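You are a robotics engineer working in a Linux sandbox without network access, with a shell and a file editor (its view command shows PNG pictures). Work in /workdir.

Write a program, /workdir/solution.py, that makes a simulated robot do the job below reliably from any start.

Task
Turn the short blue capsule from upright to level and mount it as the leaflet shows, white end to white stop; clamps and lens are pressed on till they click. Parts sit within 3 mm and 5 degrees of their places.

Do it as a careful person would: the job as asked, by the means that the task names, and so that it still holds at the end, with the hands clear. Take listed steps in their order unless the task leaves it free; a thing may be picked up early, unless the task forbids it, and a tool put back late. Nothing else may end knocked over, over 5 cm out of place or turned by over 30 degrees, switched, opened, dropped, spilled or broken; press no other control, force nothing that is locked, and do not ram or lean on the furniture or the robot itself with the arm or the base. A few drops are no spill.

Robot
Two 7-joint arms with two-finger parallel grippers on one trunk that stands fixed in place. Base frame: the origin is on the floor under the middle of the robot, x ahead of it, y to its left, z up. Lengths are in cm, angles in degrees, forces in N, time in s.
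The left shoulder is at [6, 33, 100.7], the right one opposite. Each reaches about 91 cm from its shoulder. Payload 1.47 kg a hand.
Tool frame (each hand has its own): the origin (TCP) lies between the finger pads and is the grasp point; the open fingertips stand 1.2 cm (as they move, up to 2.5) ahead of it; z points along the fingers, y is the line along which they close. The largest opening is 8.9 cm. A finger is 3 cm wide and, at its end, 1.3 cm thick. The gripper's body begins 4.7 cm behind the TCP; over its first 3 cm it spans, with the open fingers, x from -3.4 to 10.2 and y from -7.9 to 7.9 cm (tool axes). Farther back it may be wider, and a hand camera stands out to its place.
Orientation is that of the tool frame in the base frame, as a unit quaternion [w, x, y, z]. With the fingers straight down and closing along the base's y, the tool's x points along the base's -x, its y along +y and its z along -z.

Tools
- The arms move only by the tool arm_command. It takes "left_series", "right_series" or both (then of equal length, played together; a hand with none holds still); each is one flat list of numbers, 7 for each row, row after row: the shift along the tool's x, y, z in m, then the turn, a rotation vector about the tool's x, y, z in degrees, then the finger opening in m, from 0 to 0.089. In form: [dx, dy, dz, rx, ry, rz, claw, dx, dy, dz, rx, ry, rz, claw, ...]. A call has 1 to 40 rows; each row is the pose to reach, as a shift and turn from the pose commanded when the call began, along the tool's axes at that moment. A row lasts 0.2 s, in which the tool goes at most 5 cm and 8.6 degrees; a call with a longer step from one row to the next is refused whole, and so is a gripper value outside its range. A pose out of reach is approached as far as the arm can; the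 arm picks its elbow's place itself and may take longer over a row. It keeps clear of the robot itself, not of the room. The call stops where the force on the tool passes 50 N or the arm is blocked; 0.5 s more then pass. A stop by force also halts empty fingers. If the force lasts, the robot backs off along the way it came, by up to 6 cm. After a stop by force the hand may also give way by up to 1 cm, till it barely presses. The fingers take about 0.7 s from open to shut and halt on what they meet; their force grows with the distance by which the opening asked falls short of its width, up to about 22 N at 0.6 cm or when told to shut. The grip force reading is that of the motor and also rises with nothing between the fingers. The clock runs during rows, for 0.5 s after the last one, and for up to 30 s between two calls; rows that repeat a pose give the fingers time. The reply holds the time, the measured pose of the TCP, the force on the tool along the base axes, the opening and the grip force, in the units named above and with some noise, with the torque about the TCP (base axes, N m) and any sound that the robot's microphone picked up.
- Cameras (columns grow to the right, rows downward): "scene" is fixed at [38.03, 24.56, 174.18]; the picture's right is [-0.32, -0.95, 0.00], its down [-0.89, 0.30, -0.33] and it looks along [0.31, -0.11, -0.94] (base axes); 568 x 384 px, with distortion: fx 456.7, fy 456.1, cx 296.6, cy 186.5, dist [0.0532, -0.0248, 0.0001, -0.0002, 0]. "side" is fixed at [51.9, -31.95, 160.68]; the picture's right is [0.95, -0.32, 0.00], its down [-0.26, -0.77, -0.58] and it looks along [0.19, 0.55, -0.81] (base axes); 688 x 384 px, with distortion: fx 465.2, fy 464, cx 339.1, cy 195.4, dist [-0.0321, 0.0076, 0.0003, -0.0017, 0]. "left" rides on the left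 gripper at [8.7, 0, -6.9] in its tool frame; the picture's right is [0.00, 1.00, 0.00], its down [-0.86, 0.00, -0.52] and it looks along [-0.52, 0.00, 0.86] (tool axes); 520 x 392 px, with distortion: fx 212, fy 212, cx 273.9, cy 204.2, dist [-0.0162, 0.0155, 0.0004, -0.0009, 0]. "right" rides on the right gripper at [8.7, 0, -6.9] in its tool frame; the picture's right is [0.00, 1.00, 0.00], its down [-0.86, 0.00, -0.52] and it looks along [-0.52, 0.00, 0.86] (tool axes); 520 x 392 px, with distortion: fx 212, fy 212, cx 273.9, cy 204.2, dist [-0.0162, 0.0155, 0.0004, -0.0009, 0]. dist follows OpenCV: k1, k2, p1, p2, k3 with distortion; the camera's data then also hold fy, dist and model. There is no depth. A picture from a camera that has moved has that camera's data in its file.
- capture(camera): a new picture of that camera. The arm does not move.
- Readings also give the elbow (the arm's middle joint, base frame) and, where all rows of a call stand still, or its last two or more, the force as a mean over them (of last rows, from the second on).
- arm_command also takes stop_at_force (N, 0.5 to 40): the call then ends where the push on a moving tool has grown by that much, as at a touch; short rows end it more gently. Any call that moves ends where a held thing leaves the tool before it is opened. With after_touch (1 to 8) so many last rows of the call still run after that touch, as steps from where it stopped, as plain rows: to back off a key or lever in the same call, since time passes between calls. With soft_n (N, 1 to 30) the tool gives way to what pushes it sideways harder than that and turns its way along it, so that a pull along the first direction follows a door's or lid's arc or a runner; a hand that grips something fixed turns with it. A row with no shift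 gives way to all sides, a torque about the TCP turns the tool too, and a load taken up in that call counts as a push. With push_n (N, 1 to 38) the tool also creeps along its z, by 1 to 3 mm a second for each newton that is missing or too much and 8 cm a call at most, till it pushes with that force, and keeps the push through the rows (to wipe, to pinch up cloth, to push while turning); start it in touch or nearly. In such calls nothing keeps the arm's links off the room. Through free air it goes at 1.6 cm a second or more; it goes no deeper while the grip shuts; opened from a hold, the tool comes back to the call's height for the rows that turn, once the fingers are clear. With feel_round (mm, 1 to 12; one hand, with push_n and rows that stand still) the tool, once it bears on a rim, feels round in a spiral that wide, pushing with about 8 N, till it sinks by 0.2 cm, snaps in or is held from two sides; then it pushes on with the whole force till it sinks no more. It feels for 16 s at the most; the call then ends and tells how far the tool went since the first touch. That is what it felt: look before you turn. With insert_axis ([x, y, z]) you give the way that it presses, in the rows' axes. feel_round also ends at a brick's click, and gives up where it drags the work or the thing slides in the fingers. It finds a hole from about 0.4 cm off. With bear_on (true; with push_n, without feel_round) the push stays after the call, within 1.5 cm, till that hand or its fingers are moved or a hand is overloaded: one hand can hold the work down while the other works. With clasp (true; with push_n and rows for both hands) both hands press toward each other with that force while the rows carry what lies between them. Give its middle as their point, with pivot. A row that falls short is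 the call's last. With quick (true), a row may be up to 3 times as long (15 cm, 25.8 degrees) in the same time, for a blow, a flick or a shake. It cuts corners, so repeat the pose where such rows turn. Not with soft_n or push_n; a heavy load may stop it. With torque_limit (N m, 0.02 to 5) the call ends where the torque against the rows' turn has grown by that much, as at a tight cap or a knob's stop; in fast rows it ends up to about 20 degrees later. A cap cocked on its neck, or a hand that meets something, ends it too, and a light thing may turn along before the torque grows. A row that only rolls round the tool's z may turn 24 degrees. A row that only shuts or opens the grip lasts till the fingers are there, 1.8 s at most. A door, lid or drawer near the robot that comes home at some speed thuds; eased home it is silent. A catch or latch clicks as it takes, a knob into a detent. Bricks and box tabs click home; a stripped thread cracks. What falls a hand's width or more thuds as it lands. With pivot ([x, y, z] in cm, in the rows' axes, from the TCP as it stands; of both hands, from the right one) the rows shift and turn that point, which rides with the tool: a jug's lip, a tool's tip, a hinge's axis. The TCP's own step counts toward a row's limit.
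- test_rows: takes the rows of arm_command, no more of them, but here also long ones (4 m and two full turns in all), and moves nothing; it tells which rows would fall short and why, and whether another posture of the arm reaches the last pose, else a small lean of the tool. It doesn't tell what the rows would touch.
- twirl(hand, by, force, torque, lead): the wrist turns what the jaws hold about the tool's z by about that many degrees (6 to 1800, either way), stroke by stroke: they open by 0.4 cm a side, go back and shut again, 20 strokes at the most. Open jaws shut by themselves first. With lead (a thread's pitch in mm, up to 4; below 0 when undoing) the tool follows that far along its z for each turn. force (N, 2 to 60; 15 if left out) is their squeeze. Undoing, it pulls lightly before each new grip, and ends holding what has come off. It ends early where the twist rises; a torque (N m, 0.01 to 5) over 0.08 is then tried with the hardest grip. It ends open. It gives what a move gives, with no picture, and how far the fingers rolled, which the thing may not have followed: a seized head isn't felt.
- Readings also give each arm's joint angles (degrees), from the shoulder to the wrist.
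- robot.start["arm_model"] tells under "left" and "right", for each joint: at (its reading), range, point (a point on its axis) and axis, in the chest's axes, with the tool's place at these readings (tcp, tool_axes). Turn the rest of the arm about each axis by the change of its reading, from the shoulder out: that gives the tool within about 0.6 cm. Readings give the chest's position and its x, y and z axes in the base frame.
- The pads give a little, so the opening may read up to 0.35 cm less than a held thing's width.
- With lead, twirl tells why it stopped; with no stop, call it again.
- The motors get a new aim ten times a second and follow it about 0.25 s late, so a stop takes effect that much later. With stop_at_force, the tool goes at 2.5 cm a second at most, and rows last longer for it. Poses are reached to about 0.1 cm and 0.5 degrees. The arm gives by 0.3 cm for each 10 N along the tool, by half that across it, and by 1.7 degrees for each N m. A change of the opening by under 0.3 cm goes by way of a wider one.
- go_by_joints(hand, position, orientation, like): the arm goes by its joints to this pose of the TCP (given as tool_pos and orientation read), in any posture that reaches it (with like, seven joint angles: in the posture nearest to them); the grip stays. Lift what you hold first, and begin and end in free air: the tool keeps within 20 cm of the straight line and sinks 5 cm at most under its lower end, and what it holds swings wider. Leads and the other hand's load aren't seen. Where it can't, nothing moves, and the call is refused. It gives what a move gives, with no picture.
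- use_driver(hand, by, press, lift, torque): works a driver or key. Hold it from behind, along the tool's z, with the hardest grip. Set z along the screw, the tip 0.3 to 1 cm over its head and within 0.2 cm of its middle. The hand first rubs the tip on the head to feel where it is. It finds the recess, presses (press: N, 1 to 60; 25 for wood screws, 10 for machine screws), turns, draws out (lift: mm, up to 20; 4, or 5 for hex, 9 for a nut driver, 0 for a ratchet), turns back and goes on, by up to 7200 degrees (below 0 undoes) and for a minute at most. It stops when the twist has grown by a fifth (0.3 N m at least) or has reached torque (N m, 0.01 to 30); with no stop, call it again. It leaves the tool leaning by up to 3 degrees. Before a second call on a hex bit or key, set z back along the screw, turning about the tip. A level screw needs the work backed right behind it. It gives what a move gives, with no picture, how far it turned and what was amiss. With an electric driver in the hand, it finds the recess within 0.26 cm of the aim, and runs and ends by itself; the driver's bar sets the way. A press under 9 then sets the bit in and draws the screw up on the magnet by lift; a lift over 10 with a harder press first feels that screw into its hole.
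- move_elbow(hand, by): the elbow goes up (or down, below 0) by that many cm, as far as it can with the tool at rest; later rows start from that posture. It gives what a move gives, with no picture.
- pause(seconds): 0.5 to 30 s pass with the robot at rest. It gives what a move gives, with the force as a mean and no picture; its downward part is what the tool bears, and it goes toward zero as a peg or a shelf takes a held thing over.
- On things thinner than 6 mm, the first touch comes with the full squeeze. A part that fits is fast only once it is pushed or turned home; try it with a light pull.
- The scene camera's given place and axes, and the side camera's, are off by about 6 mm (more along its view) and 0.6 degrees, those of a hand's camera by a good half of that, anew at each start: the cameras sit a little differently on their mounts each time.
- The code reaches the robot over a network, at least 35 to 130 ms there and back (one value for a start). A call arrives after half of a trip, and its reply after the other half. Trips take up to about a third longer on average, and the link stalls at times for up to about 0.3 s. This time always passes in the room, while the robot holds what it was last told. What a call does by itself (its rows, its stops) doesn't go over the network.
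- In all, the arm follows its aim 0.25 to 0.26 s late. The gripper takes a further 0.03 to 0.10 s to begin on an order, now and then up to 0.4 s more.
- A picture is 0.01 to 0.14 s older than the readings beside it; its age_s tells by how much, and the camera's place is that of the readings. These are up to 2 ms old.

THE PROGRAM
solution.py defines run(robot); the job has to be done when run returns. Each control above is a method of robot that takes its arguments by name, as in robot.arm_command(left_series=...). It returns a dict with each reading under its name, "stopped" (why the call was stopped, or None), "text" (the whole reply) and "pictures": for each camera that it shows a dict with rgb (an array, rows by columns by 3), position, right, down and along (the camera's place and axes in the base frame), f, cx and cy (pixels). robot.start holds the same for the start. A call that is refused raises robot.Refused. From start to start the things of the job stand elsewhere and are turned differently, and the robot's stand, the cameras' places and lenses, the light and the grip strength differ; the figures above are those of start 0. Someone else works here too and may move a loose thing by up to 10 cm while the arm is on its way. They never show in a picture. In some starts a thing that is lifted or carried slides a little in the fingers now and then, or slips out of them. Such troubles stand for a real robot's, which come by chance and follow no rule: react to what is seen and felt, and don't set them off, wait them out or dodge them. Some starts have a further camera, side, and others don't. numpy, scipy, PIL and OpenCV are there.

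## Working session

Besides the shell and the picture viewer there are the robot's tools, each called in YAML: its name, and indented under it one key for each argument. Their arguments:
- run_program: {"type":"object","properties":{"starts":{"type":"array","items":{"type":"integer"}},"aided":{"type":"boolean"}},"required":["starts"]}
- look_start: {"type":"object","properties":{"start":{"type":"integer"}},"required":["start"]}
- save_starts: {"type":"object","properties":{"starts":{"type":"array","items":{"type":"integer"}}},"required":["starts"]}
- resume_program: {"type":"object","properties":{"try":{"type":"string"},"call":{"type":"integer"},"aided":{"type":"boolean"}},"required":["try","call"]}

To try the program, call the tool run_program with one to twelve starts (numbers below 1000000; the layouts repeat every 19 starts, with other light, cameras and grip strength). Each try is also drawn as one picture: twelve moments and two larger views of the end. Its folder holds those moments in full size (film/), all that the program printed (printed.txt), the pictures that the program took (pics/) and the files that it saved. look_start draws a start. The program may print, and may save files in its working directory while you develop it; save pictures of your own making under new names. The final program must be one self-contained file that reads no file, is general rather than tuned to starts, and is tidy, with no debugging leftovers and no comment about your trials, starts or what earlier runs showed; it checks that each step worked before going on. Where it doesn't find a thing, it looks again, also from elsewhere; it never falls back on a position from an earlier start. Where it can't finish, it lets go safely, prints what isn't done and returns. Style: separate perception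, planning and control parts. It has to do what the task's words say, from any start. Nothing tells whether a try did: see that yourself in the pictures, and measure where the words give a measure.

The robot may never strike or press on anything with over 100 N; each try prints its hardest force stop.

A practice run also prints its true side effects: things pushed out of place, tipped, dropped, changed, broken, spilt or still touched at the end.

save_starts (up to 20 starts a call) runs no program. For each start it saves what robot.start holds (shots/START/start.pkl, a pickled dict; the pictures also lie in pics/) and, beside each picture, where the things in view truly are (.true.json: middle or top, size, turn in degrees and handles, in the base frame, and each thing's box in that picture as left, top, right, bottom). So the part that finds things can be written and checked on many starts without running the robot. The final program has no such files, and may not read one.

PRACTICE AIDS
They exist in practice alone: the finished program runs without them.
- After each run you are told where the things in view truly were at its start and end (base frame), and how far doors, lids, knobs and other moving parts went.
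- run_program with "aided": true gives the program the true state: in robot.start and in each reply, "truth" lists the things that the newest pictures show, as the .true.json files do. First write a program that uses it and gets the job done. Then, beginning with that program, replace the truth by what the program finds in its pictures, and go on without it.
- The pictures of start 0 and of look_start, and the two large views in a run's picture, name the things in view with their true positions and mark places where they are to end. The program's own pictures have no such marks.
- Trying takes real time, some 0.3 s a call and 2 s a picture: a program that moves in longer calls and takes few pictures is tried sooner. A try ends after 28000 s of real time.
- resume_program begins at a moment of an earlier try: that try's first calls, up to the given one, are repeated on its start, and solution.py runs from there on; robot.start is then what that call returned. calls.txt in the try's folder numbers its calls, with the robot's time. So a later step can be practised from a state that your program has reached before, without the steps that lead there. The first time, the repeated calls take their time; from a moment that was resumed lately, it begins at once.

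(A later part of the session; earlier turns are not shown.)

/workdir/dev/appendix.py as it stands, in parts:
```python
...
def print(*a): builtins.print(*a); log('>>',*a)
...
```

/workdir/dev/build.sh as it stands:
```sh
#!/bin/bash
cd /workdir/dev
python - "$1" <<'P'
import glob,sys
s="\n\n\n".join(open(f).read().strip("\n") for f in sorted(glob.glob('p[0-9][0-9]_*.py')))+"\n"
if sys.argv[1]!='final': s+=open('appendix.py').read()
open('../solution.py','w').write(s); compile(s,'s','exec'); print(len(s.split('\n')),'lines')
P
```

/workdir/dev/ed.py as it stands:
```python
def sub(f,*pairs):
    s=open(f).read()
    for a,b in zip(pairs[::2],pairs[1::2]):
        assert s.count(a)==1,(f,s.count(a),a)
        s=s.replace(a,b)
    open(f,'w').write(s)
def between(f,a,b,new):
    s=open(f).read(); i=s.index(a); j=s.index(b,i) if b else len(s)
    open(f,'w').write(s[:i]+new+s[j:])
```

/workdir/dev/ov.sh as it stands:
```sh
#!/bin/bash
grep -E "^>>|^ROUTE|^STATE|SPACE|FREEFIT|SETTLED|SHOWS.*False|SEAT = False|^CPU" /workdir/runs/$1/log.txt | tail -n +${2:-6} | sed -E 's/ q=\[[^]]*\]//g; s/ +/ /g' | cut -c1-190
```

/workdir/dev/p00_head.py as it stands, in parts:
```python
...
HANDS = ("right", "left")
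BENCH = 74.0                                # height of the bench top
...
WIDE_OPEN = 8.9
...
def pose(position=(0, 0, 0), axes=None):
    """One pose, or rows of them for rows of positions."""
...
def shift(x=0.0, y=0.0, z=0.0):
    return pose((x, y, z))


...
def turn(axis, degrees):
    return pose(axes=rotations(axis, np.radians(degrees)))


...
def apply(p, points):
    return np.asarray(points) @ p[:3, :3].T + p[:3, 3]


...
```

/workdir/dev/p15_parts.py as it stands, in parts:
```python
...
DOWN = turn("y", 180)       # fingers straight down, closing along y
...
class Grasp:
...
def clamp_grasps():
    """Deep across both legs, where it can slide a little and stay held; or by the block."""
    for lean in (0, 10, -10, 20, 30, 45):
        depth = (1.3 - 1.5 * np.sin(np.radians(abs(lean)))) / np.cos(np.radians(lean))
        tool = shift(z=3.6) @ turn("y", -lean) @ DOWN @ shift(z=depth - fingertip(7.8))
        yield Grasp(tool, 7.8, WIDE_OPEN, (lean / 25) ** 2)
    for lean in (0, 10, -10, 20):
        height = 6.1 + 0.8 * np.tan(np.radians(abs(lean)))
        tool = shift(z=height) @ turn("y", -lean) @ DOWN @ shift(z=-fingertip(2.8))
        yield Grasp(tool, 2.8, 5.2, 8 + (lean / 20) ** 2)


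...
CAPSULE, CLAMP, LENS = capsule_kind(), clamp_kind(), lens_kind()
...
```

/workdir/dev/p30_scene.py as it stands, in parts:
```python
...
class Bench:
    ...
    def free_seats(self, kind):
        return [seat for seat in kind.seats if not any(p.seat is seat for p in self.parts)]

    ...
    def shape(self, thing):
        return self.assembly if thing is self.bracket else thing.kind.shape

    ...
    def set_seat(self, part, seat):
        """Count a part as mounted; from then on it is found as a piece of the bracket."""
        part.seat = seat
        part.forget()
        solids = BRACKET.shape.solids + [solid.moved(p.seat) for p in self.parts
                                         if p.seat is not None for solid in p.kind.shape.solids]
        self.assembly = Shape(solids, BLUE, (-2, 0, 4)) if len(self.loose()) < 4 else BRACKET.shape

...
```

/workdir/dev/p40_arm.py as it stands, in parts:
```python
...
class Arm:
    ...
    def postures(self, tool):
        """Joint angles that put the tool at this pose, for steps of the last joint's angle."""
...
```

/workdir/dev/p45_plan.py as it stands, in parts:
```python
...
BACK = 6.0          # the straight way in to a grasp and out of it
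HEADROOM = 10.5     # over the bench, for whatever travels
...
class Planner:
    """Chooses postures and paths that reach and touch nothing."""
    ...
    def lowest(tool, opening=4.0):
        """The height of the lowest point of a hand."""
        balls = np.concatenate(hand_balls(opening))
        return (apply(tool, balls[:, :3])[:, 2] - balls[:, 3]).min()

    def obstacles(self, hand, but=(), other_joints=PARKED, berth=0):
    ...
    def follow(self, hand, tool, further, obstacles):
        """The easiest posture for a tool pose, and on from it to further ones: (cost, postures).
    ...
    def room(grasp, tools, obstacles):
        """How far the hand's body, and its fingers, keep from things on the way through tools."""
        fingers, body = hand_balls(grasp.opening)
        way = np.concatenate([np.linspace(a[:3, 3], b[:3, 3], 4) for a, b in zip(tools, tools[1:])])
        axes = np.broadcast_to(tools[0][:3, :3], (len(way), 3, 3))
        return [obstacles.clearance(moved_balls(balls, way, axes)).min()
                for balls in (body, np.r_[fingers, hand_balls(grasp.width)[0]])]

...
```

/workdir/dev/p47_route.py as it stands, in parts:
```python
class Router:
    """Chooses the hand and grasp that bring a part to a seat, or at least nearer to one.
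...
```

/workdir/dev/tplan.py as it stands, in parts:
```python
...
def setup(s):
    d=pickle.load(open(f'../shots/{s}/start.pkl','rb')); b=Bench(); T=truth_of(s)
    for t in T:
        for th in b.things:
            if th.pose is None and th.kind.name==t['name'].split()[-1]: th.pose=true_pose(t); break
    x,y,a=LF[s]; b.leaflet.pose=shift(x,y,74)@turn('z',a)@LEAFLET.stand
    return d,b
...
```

```bash
cd /workdir/dev; export OMP_NUM_THREADS=1 OPENBLAS_NUM_THREADS=1; cat > t.py <<'P'
exec(open('tplan.py').read().split("if __name__")[0])
d,b=setup(11); P=Planner(d,b)
for p in b.parts[:3]: b.set_seat(p,b.free_seats(p.kind)[0])
R=Router(P,b.parts[3],collections.Counter()); kind=LENS
print(b.parts[3].pose)
for hand in HANDS:
  for gi,grasp in enumerate(LENS.grasps):
    out=[]
    for s in LENS.symmetries:
        part=b.parts[3].pose@s; contact=part@grasp.tool; obstacles=R.obstacles[hand]
        back, heights = contact @ shift(z=-BACK), apply(part, kind.shape.corners)[:, 2]
        rise = max(BENCH + HEADROOM, heights.max() + 2) - P.lowest(back)
        clear = shift(z=max(rise, 0)) @ back
        above = shift(z=max(BENCH + HEADROOM - heights.min(), kind.hover + 3)) @ contact
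        wide, tight = P.room(grasp, (above, contact, back, clear), obstacles)
        f=P.follow(hand, contact, (above, clear), obstacles)
        if len(P.arms[hand].postures(contact)): out.append('%.1f/%.2f/%s'%(wide,tight,f and '%.1f'%f[0]))
    print(hand,gi,out)
P
python t.py;  cat o1.txt | cut -c1-180
```

```text
[[ 1.    0.03  0.   79.1 ]
 [-0.03  1.    0.   -0.6 ]
 [ 0.    0.    1.   74.  ]
 [ 0.    0.    0.    1.  ]]
right 0 []
right 1 []
right 2 []
right 3 ['3.7/0.03/3.7', '3.7/0.03/2.6', '3.7/0.03/2.2', '3.7/0.03/None']
right 4 ['2.0/-0.31/0.1', '2.0/-0.31/0.4', '2.0/-0.31/0.0', '2.0/-0.31/0.3', '2.0/-0.31/2.0']
right 5 ['-0.7/-0.77/0.2', '-0.7/-0.77/0.1', '-0.7/-0.77/0.1', '-0.7/-0.77/0.1', '-0.7/-0.77/2.4', '-0.7/-0.77/0.5']
left 0 []
left 1 []
left 2 []
left 3 ['3.7/0.03/4.8', '-0.5/0.03/3.6', '3.4/0.03/3.9']
left 4 ['2.0/-0.31/0.1', '2.0/-0.31/1.8', '-2.8/-0.31/0.8', '-0.4/-0.31/0.0', '2.0/-0.31/0.6']
left 5 ['-0.7/-0.77/0.1', '-0.7/-0.77/0.4', '-2.8/-0.77/0.2', '-1.8/-0.77/0.1', '-0.7/-0.77/0.2']
0  look left [68.54 16.99 93.39] [   8.   27.    2.   92.   25.   51. -128.] 1 0.3s
0  look right [ 55.18 -13.31 100.34] [  9.  -5.   9. 125.  25.  39. 130.] 1 0.3s
0   capsule l g21 w5.6 gc0.6 tilt80 c=0.7 q=[  57   32   -6  106 -106   59  140] -> l g21 w5.6 gc0.6 tilt10 c=0.0 q=[ 18  43   0  72   6  56 143] SEAT 2 2 1.8s 0.5s
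0   clamp l g0 w7.8 gc0.0 tilt0 c=0.0 q=[ -6  32   1  87  -1  61 -82] -> l g0 w7.8 gc0.0 tilt0 c=0.2 q=[ 17  41   1  71   0  67 146] SEAT 1 2 2.9s 0.5s
0   clamp l g2 w7.8 gc0.2 tilt10 c=0.0 q=[ 12  28  -2  93 -10  62 108] -> l g2 w7.8 gc0.2 tilt10 c=1.0 q=[ 19  55   2  51   4  66 -33] SEAT 1 2 1.0s 0.3s
0   lens l g2 w2.2 gc0.2 tilt10 c=0.6 q=[-14  28   1  97   1  45  -8] -> l g2 w2.2 gc0.2 tilt10 c=0.2 q=[ 18  40   1  77   2  53 -14] SEAT 1 1 3.3s 0.2s
1  look right [ 66.41 -19.8   93.39] [   6.   21.    1.   99.   26.   49. -130.] 2 0.3s
1  look right [ 64.1  -41.32 100.34] [ -5.   6.  -7. 113.  24.  40. 132.] 1 0.3s
1   capsule r g33 w5.6 gc1.0 tilt50 c=0.3 q=[   4   21  -15  121  -27  -13 -152] -> r g33 w5.6 gc1.0 tilt40 c=0.3 q=[ 24  30   1 102 -59  34  94] SEAT 1 2 1.3s 0.5s
1   clamp r g2 w7.8 gc0.2 tilt10 c=0.0 q=[ 32  46   0  66   7  61 -41] -> r g2 w7.8 gc0.2 tilt10 c=0.1 q=[18 45 -1 66 -7 61 45] SEAT 1 2 2.8s 0.3s
1   clamp l g2 w7.8 gc0.2 tilt10 c=0.0 q=[  10   33   -1   85   10   68 -122] -> l g2 w7.8 gc0.2 tilt10 c=0.6 q=[37 53 -1 54 -2 63 14] SEAT 1 1 0.9s 0.3s
1   lens l g2 w2.2 gc0.2 tilt10 c=0.6 q=[11 44  0 71  1 55 -6] -> l g2 w2.2 gc0.2 tilt10 c=0.6 q=[ 29  19  -1 111  -2  40   9] DOWN [ 57.37   6.   160.  ] 1 1 5.1s 0.2s
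1   lens r g0 w2.2 gc0.0 tilt0 c=0.5 q=[  36   40    2   76   -1   64 -122] -> r g0 w2.2 gc0.0 tilt0 c=0.4 q=[  18   45    0   67    0   68 -138] SEAT 1 2 4.4s 0.2s
2  look left [61.68 10.09 93.39] [  12.   19.    5.  104.   25.   47. -130.] 1 0.3s
2  look right [ 55.87 -19.66 100.34] [  8.  -7.   3. 128.  25.  38. 130.] 1 0.3s
2   capsule l g30 w5.6 gc0.6 tilt60 c=0.4 q=[ 54  41  -1  80 -72  56 -70] -> l g30 w5.6 gc0.6 tilt30 c=0.1 q=[ 17  36   3  86  34  57 -98] SEAT 2 2 1.7s 0.5s
2   clamp l g0 w7.8 gc0.0 tilt0 c=0.0 q=[ -5  23   1 100  -1  56 -88] -> l g0 w7.8 gc0.0 tilt0 c=0.2 q=[ 23  37   1  79  -1  64 106] SEAT 1 2 3.5s 0.4s
2   clamp l g0 w7.8 gc0.0 tilt0 c=0.0 q=[  6  12  -2 116   1  52 -92] -> l g0 w7.8 gc0.0 tilt0 c=0.2 q=[ 31  44   2  66  -2  69 -66] SEAT 1 1 1.1s 0.3s
2   lens l g0 w2.2 gc0.0 tilt0 c=0.5 q=[ 11  22   1 104   0  54  28] -> l g0 w2.2 gc0.0 tilt0 c=0.4 q=[ 27  40   2  74  -1  65 110] SEAT 1 2 6.0s 0.3s
3  look right [64.74 -5.8  93.39] [ 31.  27.  -1.  91. -25.  51. 128.] 2 0.4s
3  look right [ 46.95 -28.41 100.34] [-27. -37.  32. 149.  33.  38. 156.] 1 0.4s
3   capsule l g36 w5.6 gc1.6 tilt40 c=0.5 q=[  61   52   -5   56  -37   54 -106] -> l g36 w5.6 gc1.6 tilt50 c=0.5 q=[ 43  61  13  64   8   7 -23] DOWN [ 59.83 -33.   120.  ] 1 1 2.
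3   capsule r g9 w5.6 gc0.1 tilt10 c=0.0 q=[  -5   23    2  102    9   61 -128] -> r g9 w5.6 gc0.1 tilt10 c=0.0 q=[ 19  42   0  74   2  54 -14] SEAT 1 1 2.3s 0.5s
3   clamp l g0 w7.8 gc0.0 tilt0 c=0.0 q=[   1   33    1   85   -1   62 -110] -> l g0 w7.8 gc0.0 tilt0 c=0.0 q=[  33   33   -1   85    0   62 -148] DOWN [58.31  0.    0.  ] 1 2 4.2s
3   clamp r g0 w7.8 gc0.0 tilt0 c=0.0 q=[33 33 -1 85  0 62 32] -> r g0 w7.8 gc0.0 tilt0 c=0.2 q=[ 18  40   1  73  -1  66 -12] SEAT 1 1 4.0s 0.4s
3   clamp l g0 w7.8 gc0.0 tilt0 c=0.0 q=[ 19  27  -1  95   1  58 -32] -> l g0 w7.8 gc0.0 tilt0 c=0.0 q=[30 30  0 90  0 60 30] DOWN [ 58.31   3.   180.  ] 1 1 1.5s 0.3s
3   clamp r g2 w7.8 gc0.2 tilt10 c=0.0 q=[37 30 -1 92 -7 50 40] -> r g2 w7.8 gc0.2 tilt10 c=1.1 q=[ 19  56   2  49   1  65 -12] SEAT 1 1 1.5s 0.3s
3   lens r g2 w2.2 gc0.2 tilt10 c=2.4 q=[31 60 -2 44  0 67  8] -> r g2 w2.2 gc0.2 tilt10 c=0.2 q=[20 41  0 76 -2 53 10] SEAT 1 2 5.8s 0.3s
4  look right [60.45 -4.14 93.39] [ 35.  21.  -1. 100. -26.  49. 130.] 1 0.5s
4  look right [ 54.74 -41.74 100.34] [-14. -11.  -1. 132.  24.  38. 130.] 1 0.4s
4   capsule r g31 w5.6 gc1.0 tilt60 c=1.7 q=[ -6   3  -2 130 125  21  43] -> r g31 w5.6 gc1.0 tilt30 c=0.1 q=[ 11  33   4  92  35  47 -88] SEAT 1 1 2.0s 0.6s
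4   clamp r g3 w7.8 gc0.6 tilt20 c=0.9 q=[ 39  57   1  50   9  55 152] -> r g3 w7.8 gc0.6 tilt20 c=0.2 q=[ 13  31   1  91  23  52 101] SEAT 1 2 3.6s 0.3s
4   clamp l g3 w7.8 gc0.6 tilt20 c=0.0 q=[17 41  0 74 22 63 91] -> l g3 w7.8 gc0.6 tilt20 c=1.2 q=[ 21  56   7  49  15  71 100] SEAT 1 1 1.1s 0.2s
4   lens l g2 w2.2 gc0.2 tilt10 c=0.6 q=[  9  26  -2 101   0  43   6] -> l g2 w2.2 gc0.2 tilt10 c=1.1 q=[ 30  55   3  51   2  65 -30] SEAT 1 2 5.0s 0.3s
5  look right [53.52  0.75 93.39] [ 43.  15.  -2. 108. -27.  47. 132.] 1 0.5s
5  look right [ 63.58 -27.65 100.34] [  7.   4.  -5. 115.  24.  39. 132.] 1 0.4s
5   capsule r g31 w5.6 gc1.0 tilt60 c=0.5 q=[   5   25  -10  122  -46  -34 -149] -> r g31 w5.6 gc1.0 tilt30 c=0.1 q=[ 21  26   1 104  40  41 -88] SEAT 1 2 2.4s 0.6s
5   clamp l g0 w7.8 gc0.0 tilt0 c=0.0 q=[ 15  34   1  83  -1  63 -46] -> l g0 w7.8 gc0.0 tilt0 c=0.2 q=[ 29  37   0  79   0  64 -70] SEAT 1 2 4.8s 0.3s
5   clamp l g2 w7.8 gc0.2 tilt10 c=0.0 q=[  2  46  -1  65  11  66 -74] -> l g2 w7.8 gc0.2 tilt10 c=0.1 q=[ 33  41   0  72  10  63 -70] SEAT 1 2 1.4s 0.3s
5   lens r g2 w2.2 gc0.2 tilt10 c=0.6 q=[22 49 -2 63  3 58 -8] -> r g2 w2.2 gc0.2 tilt10 c=0.2 q=[ 25  29   2  95   6  48 -37] SEAT 1 1 7.0s 0.3s
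6  look right [62.06  0.09 93.39] [ 36.  28.  -0.  90. -25.  51. 128.] 1 0.5s
6  look right [ 68.04 -20.37 100.34] [  12.   14.    3.  102.  -23.   42. -134.] 1 0.4s
6   capsule r g30 w5.6 gc0.6 tilt60 c=0.6 q=[  21   32  -21  114  -25  -28 -151] -> r g30 w5.6 gc0.6 tilt30 c=0.8 q=[ 18  45 -15  67  -2  96 154] DOWN [ 59.83 -30.    30.  ] 1 1 2.
6   capsule r g9 w5.6 gc0.1 tilt10 c=0.0 q=[  1  14   1 119   7  39 -34] -> r g9 w5.6 gc0.1 tilt10 c=0.0 q=[ 24  46  -1  67  10  61 -52] SEAT 1 1 2.4s 0.4s
6   clamp r g4 w7.8 gc1.4 tilt30 c=0.4 q=[ 57  55 -15  60  25  38 157] -> r g4 w7.8 gc1.4 tilt30 c=0.3 q=[ 16  31   0  94  37  43 100] SEAT 1 2 4.5s 0.5s
6   clamp l g1 w7.8 gc0.2 tilt10 c=0.0 q=[  7  47   3  63   8  67 108] -> l g1 w7.8 gc0.2 tilt10 c=0.0 q=[17 28  1 91  3 70 17] DOWN [ 58.31  15.   180.  ] 1 1 1.7s 0.3s
6   clamp r g2 w7.8 gc0.2 tilt10 c=0.1 q=[44 49  1 61 -9 64 48] -> r g2 w7.8 gc0.2 tilt10 c=1.5 q=[ 24  57   3  47   5  70 -47] SEAT 1 1 1.5s 0.4s
6   lens l g2 w2.2 gc0.2 tilt10 c=0.6 q=[-2 28  1 97 -1 45  4] -> l g2 w2.2 gc0.2 tilt10 c=0.8 q=[29 50  2 61 -2 60  2] SEAT 1 2 4.4s 0.2s
7  look left [61.18 -1.23 93.39] [ 38.  27.  -1.  91. -25.  51. 128.] 1 0.4s
7  look right [ 54.48 -20.99 100.34] [  18.  -10.    0.  131.  -25.   38. -130.] 1 0.3s
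7   capsule r g30 w5.6 gc0.6 tilt60 c=2.0 q=[ 31   6 -20 127 150  15  27] -> r g30 w5.6 gc0.6 tilt30 c=0.1 q=[ 18  49   5  65  29  60 -87] SEAT 1 1 1.7s 0.5s
7   clamp l g0 w7.8 gc0.0 tilt0 c=0.0 q=[ 14  33   0  85   0  62 108] -> l g0 w7.8 gc0.0 tilt0 c=0.2 q=[ 23  47   0  62   0  71 -62] SEAT 1 1 4.0s 0.5s
7   clamp l g2 w7.8 gc0.2 tilt10 c=0.0 q=[  -4   19    1  106   11   58 -113] -> l g2 w7.8 gc0.2 tilt10 c=1.3 q=[ 26  56   1  48   8  71 -60] SEAT 1 2 1.3s 0.3s
7   lens l g2 w2.2 gc0.2 tilt10 c=0.6 q=[39 29  1 96 -1 45  4] -> l g2 w2.2 gc0.2 tilt10 c=0.2 q=[ 22  44   3  71   5  58 -43] SEAT 1 2 7.0s 0.3s
8  look right [67.16 -9.83 93.39] [ 26.  28.   0.  89. -25.  52. 128.] 2 0.3s
8  look right [ 66.71 -30.25 100.34] [   9.   10.   -3.  108.  -22.   40. -134.] 1 0.4s
8   capsule r g30 w5.6 gc0.6 tilt60 c=0.6 q=[ 12  34   4 105  68 -35 134] -> r g30 w5.6 gc0.6 tilt30 c=0.1 q=[ 19  34  -2  95 -28  27  50] SEAT 1 1 1.8s 0.5s
8   clamp l g4 w7.8 gc1.4 tilt30 c=0.1 q=[-4 32  2 92 36 48 94] -> l g4 w7.8 gc1.4 tilt30 c=0.2 q=[  41   51   -2   63  -20   40 -138] SEAT 1 2 2.9s 0.5s
8   clamp l g4 w7.8 gc1.4 tilt30 c=5.6 q=[ 12  67  11  34  15  62 121] -> l g4 w7.8 gc1.4 tilt30 c=0.2 q=[  28   17    5  117  -42   25 -113] DOWN [58.31  3.    0.  ] 1 1 1.2s 0.5s
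8   clamp r g2 w7.8 gc0.2 tilt10 c=0.0 q=[37 30 -1 92 -7 50 40] -> r g2 w7.8 gc0.2 tilt10 c=2.0 q=[16 59 -3 44 -1 69 25] SEAT 1 2 1.1s 0.2s
8   lens l g2 w2.2 gc0.2 tilt10 c=0.6 q=[17 46  0 68 -2 56  8] -> l g2 w2.2 gc0.2 tilt10 c=0.6 q=[ 33  24  -1 103   2  42  -9]
```

```bash
cd /workdir/dev; grep -n -A12 "^def clamp_grasps\|^def lens_grasps" bak1/p15_parts.py; grep -h "^ROUTE \(clamp\|lens\)" ../runs/02[345]*/log.txt | awk '{print $2,$4}' | sort | uniq -c; tail -12 o1.txt | cut -c1-170
```

```text
142:def clamp_grasps():
143-    for lean in (0, 10, -10, 20):
144-        height = 6.1 + 0.8 * np.tan(np.radians(abs(lean)))
145-        tool = shift(z=height) @ turn("y", -lean) @ DOWN @ shift(z=-fingertip(2.8))
146-        yield Grasp(tool, 2.8, 5.2, (lean / 20) ** 2)
147-    for lean in (0, 15, -15, 30, 45):
148-        tool = shift(z=4.2) @ turn("y", -lean) @ DOWN @ shift(z=1.3 - fingertip(7.8))
149-        yield Grasp(tool, 7.8, WIDE_OPEN, 2.5 + (lean / 40) ** 2)
150-
151-
152:def lens_grasps():
153-    for lean in (0, 10, -10, 20, 30, 40):
154-        aside = lean / 45
155-        height = 0.45 + (1.5 - abs(aside)) * np.sin(np.radians(abs(lean)))
156-        tool = shift(z=height) @ turn("y", -lean) @ DOWN @ shift(aside, 0, -fingertip(2.2))
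157-        yield Grasp(tool, 2.2, 4.6, (lean / 25) ** 2)
158-
159-
160-def spins(step):
161-    return [turn("z", angle) for angle in range(0, 360, step)]
162-
163-
164-LEAFLET = Kind("leaflet", Shape(leaflet_solids(), grain=3), [turn("x", -30)], range(-132, -46, 3))
     15 clamp g0
      4 clamp g1
      5 clamp g2
      4 clamp g3
      2 clamp g39
      1 clamp g4
      1 lens g0
      1 lens g1
      4 lens g14
      1 lens g16
      1 lens g17
      4 lens g2
      1 lens g24
      3 lens g3
      1 lens g4
8   clamp r g2 w7.8 gc0.2 tilt10 c=0.0 q=[37 30 -1 92 -7 50 40] -> r g2 w7.8 gc0.2 tilt10 c=2.0 q=[16 59 -3 44 -1 69 25] SEAT 1 2 1.1s 0.2s
8   lens l g2 w2.2 gc0.2 tilt10 c=0.6 q=[17 46  0 68 -2 56  8] -> l g2 w2.2 gc0.2 tilt10 c=0.6 q=[ 33  24  -1 103   2  42  -9] DOWN [ 57.37   0.   140.  ] 1 1 6.4s 0.2s
8   lens r g2 w2.2 gc0.2 tilt10 c=0.6 q=[ 33  24  -1 103   2  42  -9] -> r g2 w2.2 gc0.2 tilt10 c=0.2 q=[16 42 -1 74 -1 54  6] SEAT 1 2 5.0s 0.2s
9  look right [66.28 -7.39 93.39] [ 28.  28.   0.  89. -26.  52. 128.] 2 0.3s
9  look right [ 55.16 -31.4  100.34] [ -2. -12.  -1. 132.  24.  38. 130.] 1 0.4s
9   capsule r g30 w5.6 gc0.6 tilt60 c=1.9 q=[  7   4  -2 131 134  19  37] -> r g30 w5.6 gc0.6 tilt30 c=0.5 q=[ 15  44 -15  69  -3  94 152] DOWN [ 59.83 -33.    30.  ] 1 1
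9   capsule r g9 w5.6 gc0.1 tilt10 c=0.0 q=[ -2  14   1 119   8  39 -37] -> r g9 w5.6 gc0.1 tilt10 c=0.0 q=[ 18  44  -1  71   3  55 -12] SEAT 1 1 2.1s 0.3s
9   clamp l g0 w7.8 gc0.0 tilt0 c=0.0 q=[  5  35   2  81  -1  63 106] -> l g0 w7.8 gc0.0 tilt0 c=0.0 q=[  33   33   -1   85    0   62 -148] DOWN [58.31  0.    0.  ] 1 2 3
9   clamp r g0 w7.8 gc0.0 tilt0 c=0.0 q=[33 33 -1 85  0 62 32] -> r g0 w7.8 gc0.0 tilt0 c=0.2 q=[ 17  42   0  70   0  68 -10] SEAT 1 1 2.8s 0.2s
9   clamp l g0 w7.8 gc0.0 tilt0 c=0.0 q=[ 18  24  -2 100   1  57 140] -> l g0 w7.8 gc0.0 tilt0 c=0.0 q=[  33   33   -1   85    0   62 -148] DOWN [58.31  0.    0.  ] 1 1 1
9   clamp r g2 w7.8 gc0.2 tilt10 c=0.0 q=[35 27 -1 97 -7 48 38] -> r g2 w7.8 gc0.2 tilt10 c=2.2 q=[ 17  59   1  43   1  68 -10] SEAT 1 1 1.0s 0.3s
9   lens r g2 w2.2 gc0.2 tilt10 c=0.6 q=[30 48  1 65 -2 57  8] -> r g2 w2.2 gc0.2 tilt10 c=0.2 q=[19 43 -1 73 -1 54 12] SEAT 1 1 4.5s 0.2s
```

```bash
cd /workdir/dev; export OMP_NUM_THREADS=1 OPENBLAS_NUM_THREADS=1
python - <<'P'
exec(open('ed.py').read())
sub('p15_parts.py','''    for lean in (0, 10, -10, 20, 30, 45):
''','''    for lean in (0, 10, -10, 20, -20, 30, -30, 45):
''','''shift(z=3.6) @ turn("y", -lean) @ DOWN''','''shift(z=3.6) @ turn("y", lean) @ DOWN''',
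'''Grasp(tool, 7.8, WIDE_OPEN, (lean / 25) ** 2)''','''Grasp(tool, 7.8, WIDE_OPEN, (lean / 25) ** 2 + (lean < -10))''',
'''    for lean in (0, 10, -10, 20):
''','''    for lean in (0, 10, -10, 20, -20):
''','''        tool = shift(z=height) @ turn("y", -lean) @ DOWN @ shift(z=''','''        tool = shift(z=height) @ turn("y", lean) @ DOWN @ shift(z=''',
'''    for lean in (0, 10, -10, 20, 30, 40):''','''    for lean in (0, 10, -10, 20, -20, 30, 40):''',
'''turn("y", -lean) @ DOWN @ shift(aside''','''turn("y", lean) @ DOWN @ shift(aside''',
'''Grasp(tool, 2.2, 4.6, (lean / 25) ** 2)''','''Grasp(tool, 2.2, 4.6, (lean / 25) ** 2 + (lean < -10))''')
P
(python -u tplan.py 0 10 > o1.txt 2>&1 &) ; python -u tplan.py 10 19 > o2.txt 2>&1; sleep 25; cat o1.txt o2.txt | grep -v "look\|capsule" | sed -E 's/ q=\[[^]]*\]//g; s/ w[0-9.]* gc[0-9.]*//g' | cut -c1-100 | awk '{k=$1; $1=""; a[k]=a[k] " |" $0} END{for(i=0;i<19;i++) print i a[i]}' | sed -E 's/ [0-9] [0-9] [0-9.]+s [0-9.]+s//g; s/tilt[0-9]* //g'
```

```text
0 | clamp l g0 c=0.0 -> l g0 c=0.2 SEAT | clamp l g3 c=0.0 -> l g3 c=0.1 SEAT | lens l g1 c=0.3 -> l g1 c=0.2 SEAT
1 | clamp r g1 c=0.0 -> r g1 c=0.1 SEAT | clamp l g3 c=0.0 -> l g3 c=0.1 SEAT | lens l g3 c=0.2 -> l g3 c=0.6 SEAT
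2 | clamp l g0 c=0.0 -> l g0 c=0.2 SEAT | clamp l g0 c=0.0 -> l g0 c=0.2 SEAT | lens l g2 c=0.3 -> l g2 c=0.2 SEAT
3 | clamp l g0 c=0.0 -> l g0 c=0.0 DOWN [58.31 0. 0. ] | clamp r g0 c=0.0 -> r g0 c=0.2 SEAT | clamp l g0 c=0.0 -> l g0 c=0.0 DOWN [ 58.31 3. 180. ] | clamp r g3 c=0.0 -> r g3 c=0.1 SEAT | lens r g3 c=0.2 -> r g3 c=0.1 SEAT
4 | clamp r g3 c=0.1 -> r g3 c=0.2 SEAT | clamp r g3 c=0.9 -> r g3 c=0.2 SEAT | lens l g3 c=0.2 -> l g3 c=0.2 SEAT
5 | clamp l g0 c=0.0 -> l g0 c=0.2 SEAT | clamp l g1 c=0.0 -> l g1 c=0.1 SEAT | lens r g1 c=0.4 -> r g1 c=0.2 SEAT
6 | clamp r g5 c=0.1 -> r g5 c=0.2 SEAT | clamp l g2 c=0.0 -> l g2 c=0.0 DOWN [ 58.31 15. 180. ] | clamp r g2 c=0.1 -> r g2 c=0.1 SEAT | lens l g1 c=0.3 -> l g1 c=0.5 SEAT
7 | clamp l g0 c=0.0 -> l g0 c=0.2 SEAT | clamp l g3 c=0.0 -> l g3 c=0.2 SEAT | lens l g1 c=0.3 -> l g1 c=0.2 SEAT
8 | clamp l g5 c=0.1 -> l g5 c=0.2 SEAT | clamp l g7 c=0.5 -> l g7 c=0.7 DOWN [ 58.31 3. 180. ] | clamp r g3 c=0.0 -> r g3 c=0.1 SEAT | lens r g5 c=1.2 -> r g5 c=0.1 SEAT
9 | clamp l g0 c=0.0 -> l g0 c=0.0 DOWN [58.31 0. 0. ] | clamp r g0 c=0.0 -> r g0 c=0.2 SEAT | clamp l g0 c=0.0 -> l g0 c=0.0 DOWN [58.31 0. 0. ] | clamp r g3 c=0.0 -> r g3 c=0.1 SEAT | lens r g1 c=0.3 -> r g1 c=0.2 SEAT
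10 | clamp l g0 c=0.0 -> l g0 c=0.0 DOWN [ 58.31 6. 180. ] | clamp r g0 c=0.0 -> r g0 c=0.2 SEAT | clamp l g0 c=0.0 -> l g0 c=0.0 DOWN [ 58.31 6. 180. ] | clamp r g1 c=0.0 -> r g1 c=0.1 SEAT | lens l g3 c=0.2 -> l g3 c=0.2 SEAT
11 | clamp l g0 c=0.0 -> l g0 c=0.2 SEAT | clamp l g1 c=0.0 -> l g1 c=0.1 SEAT | lens l g5 c=0.2 -> l g5 c=0.0 SEAT
12 | clamp r g0 c=0.0 -> r g0 c=0.2 SEAT | clamp l g0 c=0.0 -> l g0 c=0.0 DOWN [ 58.31 15. 180. ] | clamp r g1 c=0.1 -> r g1 c=0.5 SEAT | lens r g1 c=0.3 -> r g1 c=0.2 SEAT
13 | clamp l g2 c=0.0 -> l g2 c=0.4 SEAT | clamp l g3 c=0.0 -> l g3 c=1.0 SEAT | lens l g3 c=0.2 -> l g3 c=0.2 SEAT
14 | clamp l g0 c=0.0 -> l g0 c=0.2 SEAT | clamp l g3 c=0.0 -> l g3 c=0.1 SEAT | lens l g3 c=0.2 -> l g3 c=0.1 SEAT
15 | clamp l g0 c=0.0 -> l g0 c=0.2 SEAT | clamp l g3 c=0.0 -> l g3 c=0.1 SEAT | lens l g1 c=0.3 -> l g1 c=0.2 SEAT
16 | clamp l g0 c=0.0 -> l g0 c=0.2 SEAT | clamp l g1 c=0.1 -> l g1 c=0.5 SEAT | lens r g1 c=0.3 -> r g1 c=0.2 SEAT
17 | clamp l g1 c=0.0 -> l g1 c=0.1 SEAT | clamp l g5 c=0.1 -> l g5 c=1.1 SEAT | lens r g1 c=0.3 -> r g1 c=0.3 SEAT
18 | clamp l g2 c=0.0 -> l g2 c=0.4 SEAT | clamp l g3 c=0.0 -> l g3 c=1.1 SEAT | lens l g1 c=0.3 -> l g1 c=0.3 SEAT
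```

```bash
cd /workdir/dev; ./build.sh
```

```text
2297 lines
```

run_program:
  starts: [8,11,14,15,16,17,18,6]
  aided: true

```text
start 8: the program ran to its end; ended at 703 s after 376 calls; force stops 0; side effects: none; picture: runs/026_start8/film.png
truly, at the start (base frame, cm): capsule bracket middle [73.7, -14.5, 76.6], turned 170.0 degrees; short blue capsule middle [74.1, -33.8, 82.5], turned 159.0 degrees; black strap clamp middle [71.8, 27.2, 77.5], turned -61.0 degrees; black strap clamp middle [79.8, 3.3, 77.5], turned -69.0 degrees; orange lens middle [74.7, 12.7, 75.1], turned -70.0 degrees
truly, at the end (base frame, cm): capsule bracket middle [73.9, -14.5, 76.6], turned 170.0 degrees; short blue capsule middle [73.9, -14.5, 78.5], turned 170.0 degrees; black strap clamp middle [69.3, -13.7, 78.4], turned -10.0 degrees; black strap clamp middle [78.4, -15.3, 78.4], turned -10.0 degrees; orange lens middle [73.9, -14.5, 81.5], turned -70.0 degrees
Trouble: the capsule is no longer where it was.
Trouble: the right arm has no free path.
Trouble: the right arm has no free path.
Trouble: the right arm has no free path.
Done: capsule, both clamps and lens are mounted.

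start 11: the program ran to its end; ended at 413 s after 206 calls; force stops 0; side effects: none; picture: runs/026_start11/film.png
truly, at the start (base frame, cm): capsule bracket middle [68.6, 14.5, 76.6], turned -17.0 degrees; short blue capsule middle [73.2, -23.6, 82.5], turned 142.0 degrees; black strap clamp middle [64.8, 32.0, 77.5], turned -103.0 degrees; black strap clamp middle [62.0, 26.7, 77.5], turned -71.0 degrees; orange lens middle [79.1, -0.6, 75.1], turned -2.0 degrees
truly, at the end (base frame, cm): capsule bracket middle [68.8, 14.7, 76.6], turned -17.0 degrees; short blue capsule middle [68.8, 14.7, 78.5], turned -17.0 degrees; black strap clamp middle [64.4, 16.1, 78.4], turned 163.0 degrees; black strap clamp middle [73.2, 13.4, 78.4], turned 163.0 degrees; orange lens middle [68.8, 14.7, 81.5], turned 9.0 degrees
Trouble: the capsule slipped out of the fingers.
Done: capsule, both clamps and lens are mounted.

start 14: the program ran to its end; ended at 572 s after 311 calls; force stops 0; side effects: none; picture: runs/026_start14/film.png
truly, at the start (base frame, cm): capsule bracket middle [66.9, -0.3, 76.6], turned -19.0 degrees; short blue capsule middle [56.3, -21.4, 82.5], turned 180.0 degrees; black strap clamp middle [73.2, 26.2, 77.5], turned -123.0 degrees; black strap clamp middle [71.8, 17.0, 77.5], turned -112.0 degrees; orange lens middle [81.6, 24.7, 75.1], turned -123.0 degrees
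truly, at the end (base frame, cm): capsule bracket middle [66.8, -0.3, 76.6], turned -19.0 degrees; short blue capsule middle [66.8, -0.2, 78.5], turned -19.0 degrees; black strap clamp middle [62.5, 1.2, 78.4], turned 161.0 degrees; black strap clamp middle [71.2, -1.8, 78.4], turned 161.0 degrees; orange lens middle [66.8, -0.2, 81.5], turned -155.0 degrees
Trouble: the lens does not go into its seat.
Done: capsule, both clamps and lens are mounted.

start 15: the program ran to its end; ended at 347 s after 192 calls; force stops 0; side effects: none; picture: runs/026_start15/film.png
truly, at the start (base frame, cm): capsule bracket middle [68.4, 0.2, 76.6], turned -178.0 degrees; short blue capsule middle [59.9, -23.4, 82.5], turned -169.0 degrees; black strap clamp middle [72.9, 21.3, 77.5], turned -115.0 degrees; black strap clamp middle [57.1, 10.6, 77.5], turned -92.0 degrees; orange lens middle [60.7, -13.3, 75.1], turned 133.0 degrees
truly, at the end (base frame, cm): capsule bracket middle [68.4, 0.4, 76.6], turned -178.0 degrees; short blue capsule middle [68.5, 0.4, 78.5], turned -178.0 degrees; black strap clamp middle [73.0, 0.5, 78.4], turned -178.0 degrees; black strap clamp middle [63.9, 0.2, 78.4], turned -178.0 degrees; orange lens middle [68.5, 0.4, 81.5], turned 144.0 degrees
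Done: capsule, both clamps and lens are mounted.

start 16: the program ran to its end; ended at 295 s after 153 calls; force stops 0; side effects: none; picture: runs/026_start16/film.png
truly, at the start (base frame, cm): capsule bracket middle [63.2, -5.0, 76.6], turned -143.0 degrees; short blue capsule middle [54.6, -24.9, 82.5], turned -170.0 degrees; black strap clamp middle [74.9, 18.5, 77.5], turned -69.0 degrees; black strap clamp middle [61.0, 10.8, 77.5], turned -82.0 degrees; orange lens middle [69.5, -19.0, 75.1], turned -3.0 degrees
truly, at the end (base frame, cm): capsule bracket middle [63.1, -4.9, 76.6], turned -143.0 degrees; short blue capsule middle [63.1, -4.9, 78.5], turned -143.0 degrees; black strap clamp middle [66.8, -2.2, 78.4], turned 37.0 degrees; black strap clamp middle [59.5, -7.7, 78.4], turned -143.0 degrees; orange lens middle [63.1, -4.9, 81.5], turned 2.0 degrees
Done: capsule, both clamps and lens are mounted.

start 17: the program ran to its end; ended at 355 s after 193 calls; force stops 0; side effects: none; picture: runs/026_start17/film.png
truly, at the start (base frame, cm): capsule bracket middle [70.8, -2.8, 76.6], turned -64.0 degrees; short blue capsule middle [54.7, -11.9, 82.5], turned -153.0 degrees; black strap clamp middle [61.1, 20.5, 77.5], turned -69.0 degrees; black strap clamp middle [73.4, 25.3, 77.5], turned -70.0 degrees; orange lens middle [56.1, 4.7, 75.1], turned 107.0 degrees
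truly, at the end (base frame, cm): capsule bracket middle [70.9, -2.6, 76.6], turned -64.0 degrees; short blue capsule middle [70.9, -2.6, 78.5], turned -64.0 degrees; black strap clamp middle [68.9, 1.5, 78.4], turned 116.0 degrees; black strap clamp middle [73.0, -6.7, 78.4], turned -64.0 degrees; orange lens middle [70.9, -2.6, 81.5], turned 81.0 degrees
Done: capsule, both clamps and lens are mounted.

start 18: the program ran to its end; ended at 486 s after 250 calls; force stops 0; side effects: none; picture: runs/026_start18/film.png
truly, at the start (base frame, cm): capsule bracket middle [69.2, 0.5, 76.6], turned 43.0 degrees; short blue capsule middle [60.8, -29.2, 82.5], turned -146.0 degrees; black strap clamp middle [61.3, 27.8, 77.5], turned -86.0 degrees; black strap clamp middle [74.5, 18.4, 77.5], turned -50.0 degrees; orange lens middle [67.8, 20.5, 75.1], turned 1.0 degrees
truly, at the end (base frame, cm): capsule bracket middle [69.3, 0.6, 76.6], turned 43.0 degrees; short blue capsule middle [69.3, 0.6, 78.5], turned 43.0 degrees; black strap clamp middle [66.0, -2.5, 78.4], turned -137.0 degrees; black strap clamp middle [72.7, 3.8, 78.4], turned 43.0 degrees; orange lens middle [69.3, 0.6, 81.5], turned 157.0 degrees
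Trouble: the capsule slipped out of the fingers.
Trouble: the lens slipped out of the fingers.
Done: capsule, both clamps and lens are mounted.

start 6: the program ran to its end; ended at 419 s after 220 calls; force stops 0; side effects: none; picture: runs/026_start6/film.png
truly, at the start (base frame, cm): capsule bracket middle [69.3, -3.4, 76.6], turned 71.0 degrees; short blue capsule middle [75.9, -22.7, 82.5], turned -170.0 degrees; black strap clamp middle [58.3, 28.0, 77.5], turned -122.0 degrees; black strap clamp middle [73.6, 19.1, 77.5], turned -78.0 degrees; orange lens middle [69.4, 34.3, 75.1], turned 104.0 degrees
truly, at the end (base frame, cm): capsule bracket middle [69.3, -3.3, 76.6], turned 71.0 degrees; short blue capsule middle [69.4, -3.3, 78.5], turned 71.0 degrees; black strap clamp middle [70.8, 1.0, 78.4], turned -109.0 degrees; black strap clamp middle [67.8, -7.7, 78.4], turned -109.0 degrees; orange lens middle [69.4, -3.3, 81.5], turned 84.0 degrees
Done: capsule, both clamps and lens are mounted.
```

```bash
cd /workdir/dev; ./ov.sh 026_start8 | head -50; echo; ./ov.sh 026_start14
```

```text
STATE leaflet [105.2 -15. 87.3] 0 -79.0
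ROUTE capsule right g30 c=0.5 at [ 74.16 -33.84 82.48] up[1. 0. 0.] -> right g30 c=0.1 at [ 73.67 -14.63 78.08] up[0. 0. 1.] SEAT 1.7s
STATE capsule [ 70.5 -46.5 76.8] 90 -104.0
>> Trouble: the capsule is no longer where it was.
 SPACE capsule 1.04 [ 70.95 -46.73 76.71] ERRC [ 0.07 -0.25 -0.19] tilt 105 vs 90 yaw -103 vs -104.0 z76.8 15.4s
 FREEFIT 0.70 ERRC [-0.07 -0.21 -0.04] tilt 96 vs 90 yaw -104 vs -104.0 z76.8
 SETTLED capsule [ 70.82 -46.71 76.77] [-0. 1. 0.] ERRC [-0.07 -0.21 -0.03] tilt 90 vs 90 yaw -104 vs -104.0 z76.8
ROUTE capsule right g186 c=0.0 at [ 70.82 -46.71 76.77] up[-0. 1. 0.] -> right g186 c=0.4 at [60.03 6.35 82.48] up[1. 0. 0.] DOWN 1.9s
STATE measure [110. -47.1 77.3] 1 -65.0
STATE capsule [59.9 6. 82.5] 90 -119.0
ROUTE capsule right g31 c=0.5 at [59.68 6.41 82.48] up[1. 0. 0.] -> right g31 c=0.1 at [ 73.67 -14.63 78.08] up[0. 0. 1.] SEAT 2.3s
>> Trouble: the right arm has no free path.
>> Trouble: the right arm has no free path.
>> Trouble: the right arm has no free path.
STATE capsule [55.9 14.1 78.5] 80 -70.0
STATE capsule [57.1 15.7 76.6] 0 -57.0
 SPACE capsule 1.01 [57.1 15.41 76.09] ERR [ 0.24 -0.16 -0.11 -3.31 -0.27 -0.02] tilt0 8.5s
 FREEFIT 0.75 ERR [ 0.22 -0.06 -0.09 0.55 0.41 0.31] tilt0
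 SETTLED capsule [57.16 15.48 76.22] [0. 0. 1.] ERR [ 0.22 -0.07 0.02 0. -0. 0.31] tilt0
ROUTE capsule right g27 c=0.6 at [57.16 15.48 76.22] up[0. 0. 1.] -> right g27 c=0.0 at [ 73.67 -14.63 78.08] up[0. 0. 1.] SEAT 2.5s
STATE capsule [ 73.5 -14.4 78.5] 0 170.0
ROUTE clamp left g5 c=0.1 at [72.02 29.02 74. ] up[0. 0. 1.] -> left g5 c=0.2 at [ 69.23 -13.66 74.85] up[0. 0. 1.] SEAT 3.2s
STATE clamp [ 69.1 -13.7 78.4] 0 -10.0
ROUTE clamp left g7 c=0.4 at [79.26 3.27 74. ] up[0. 0. 1.] -> left g7 c=0.8 at [58.31 3. 74. ] up[0. 0. 1.] DOWN 1.3s
STATE clamp [58.2 3. 77.5] 0 0.0
ROUTE clamp right g3 c=0.0 at [58.31 3. 74. ] up[0. 0. 1.] -> right g3 c=0.1 at [ 78.32 -15.29 74.85] up[0. 0. 1.] SEAT 1.4s
STATE clamp [ 78.3 -15.3 78.4] 0 -9.0
ROUTE lens right g5 c=1.1 at [74.76 12.52 74. ] up[0. 0. 1.] -> right g5 c=0.1 at [ 73.76 -14.54 80.42] up[0. 0. 1.] SEAT 5.2s
 SEAT = False
 SEAT = False
STATE lens [ 73.9 -14.5 81.5] 0 -70.0
>> Done: capsule, both clamps and lens are mounted.
CPU 142.320316857

STATE leaflet [103. 0.2 87.3] 0 -100.0
ROUTE capsule left g15 c=1.9 at [ 56.45 -21.62 82.48] up[1. 0. 0.] -> left g15 c=0.7 at [66.87 -0.32 78.08] up[0. 0. 1.] SEAT 1.7s
STATE capsule [66.8 -0.3 78.5] 0 -19.0
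ROUTE clamp left g0 c=0.1 at [73.57 27.23 74. ] up[0. 0. 1.] -> left g0 c=0.2 at [62.43 1.25 74.85] up[0. 0. 1.] SEAT 4.8s
STATE clamp [62.5 1.2 78.4] 0 161.0
ROUTE clamp left g3 c=0.0 at [71.75 17.11 74. ] up[0. 0. 1.] -> left g3 c=0.1 at [71.14 -1.75 74.85] up[0. 0. 1.] SEAT 1.8s
STATE clamp [71.2 -1.8 78.4] 0 161.0
ROUTE lens left g3 c=0.2 at [81.63 24.61 74. ] up[0. 0. 1.] -> left g3 c=0.1 at [66.71 -0.34 80.42] up[0. 0. 1.] SEAT 7.6s
 SEAT = False
 SEAT = False
 SEAT = False
>> Trouble: the lens does not go into its seat.
STATE lens [ 57.6 -12.2 75.1] 0 -155.0
ROUTE lens left g1 c=0.3 at [ 57.37 -12. 74. ] up[0. 0. 1.] -> left g1 c=0.2 at [66.87 -0.29 80.42] up[0. 0. 1.] SEAT 8.6s
 SEAT = False
STATE lens [66.8 -0.2 81.5] 0 -155.0
>> Done: capsule, both clamps and lens are mounted.
CPU 101.974018845
```

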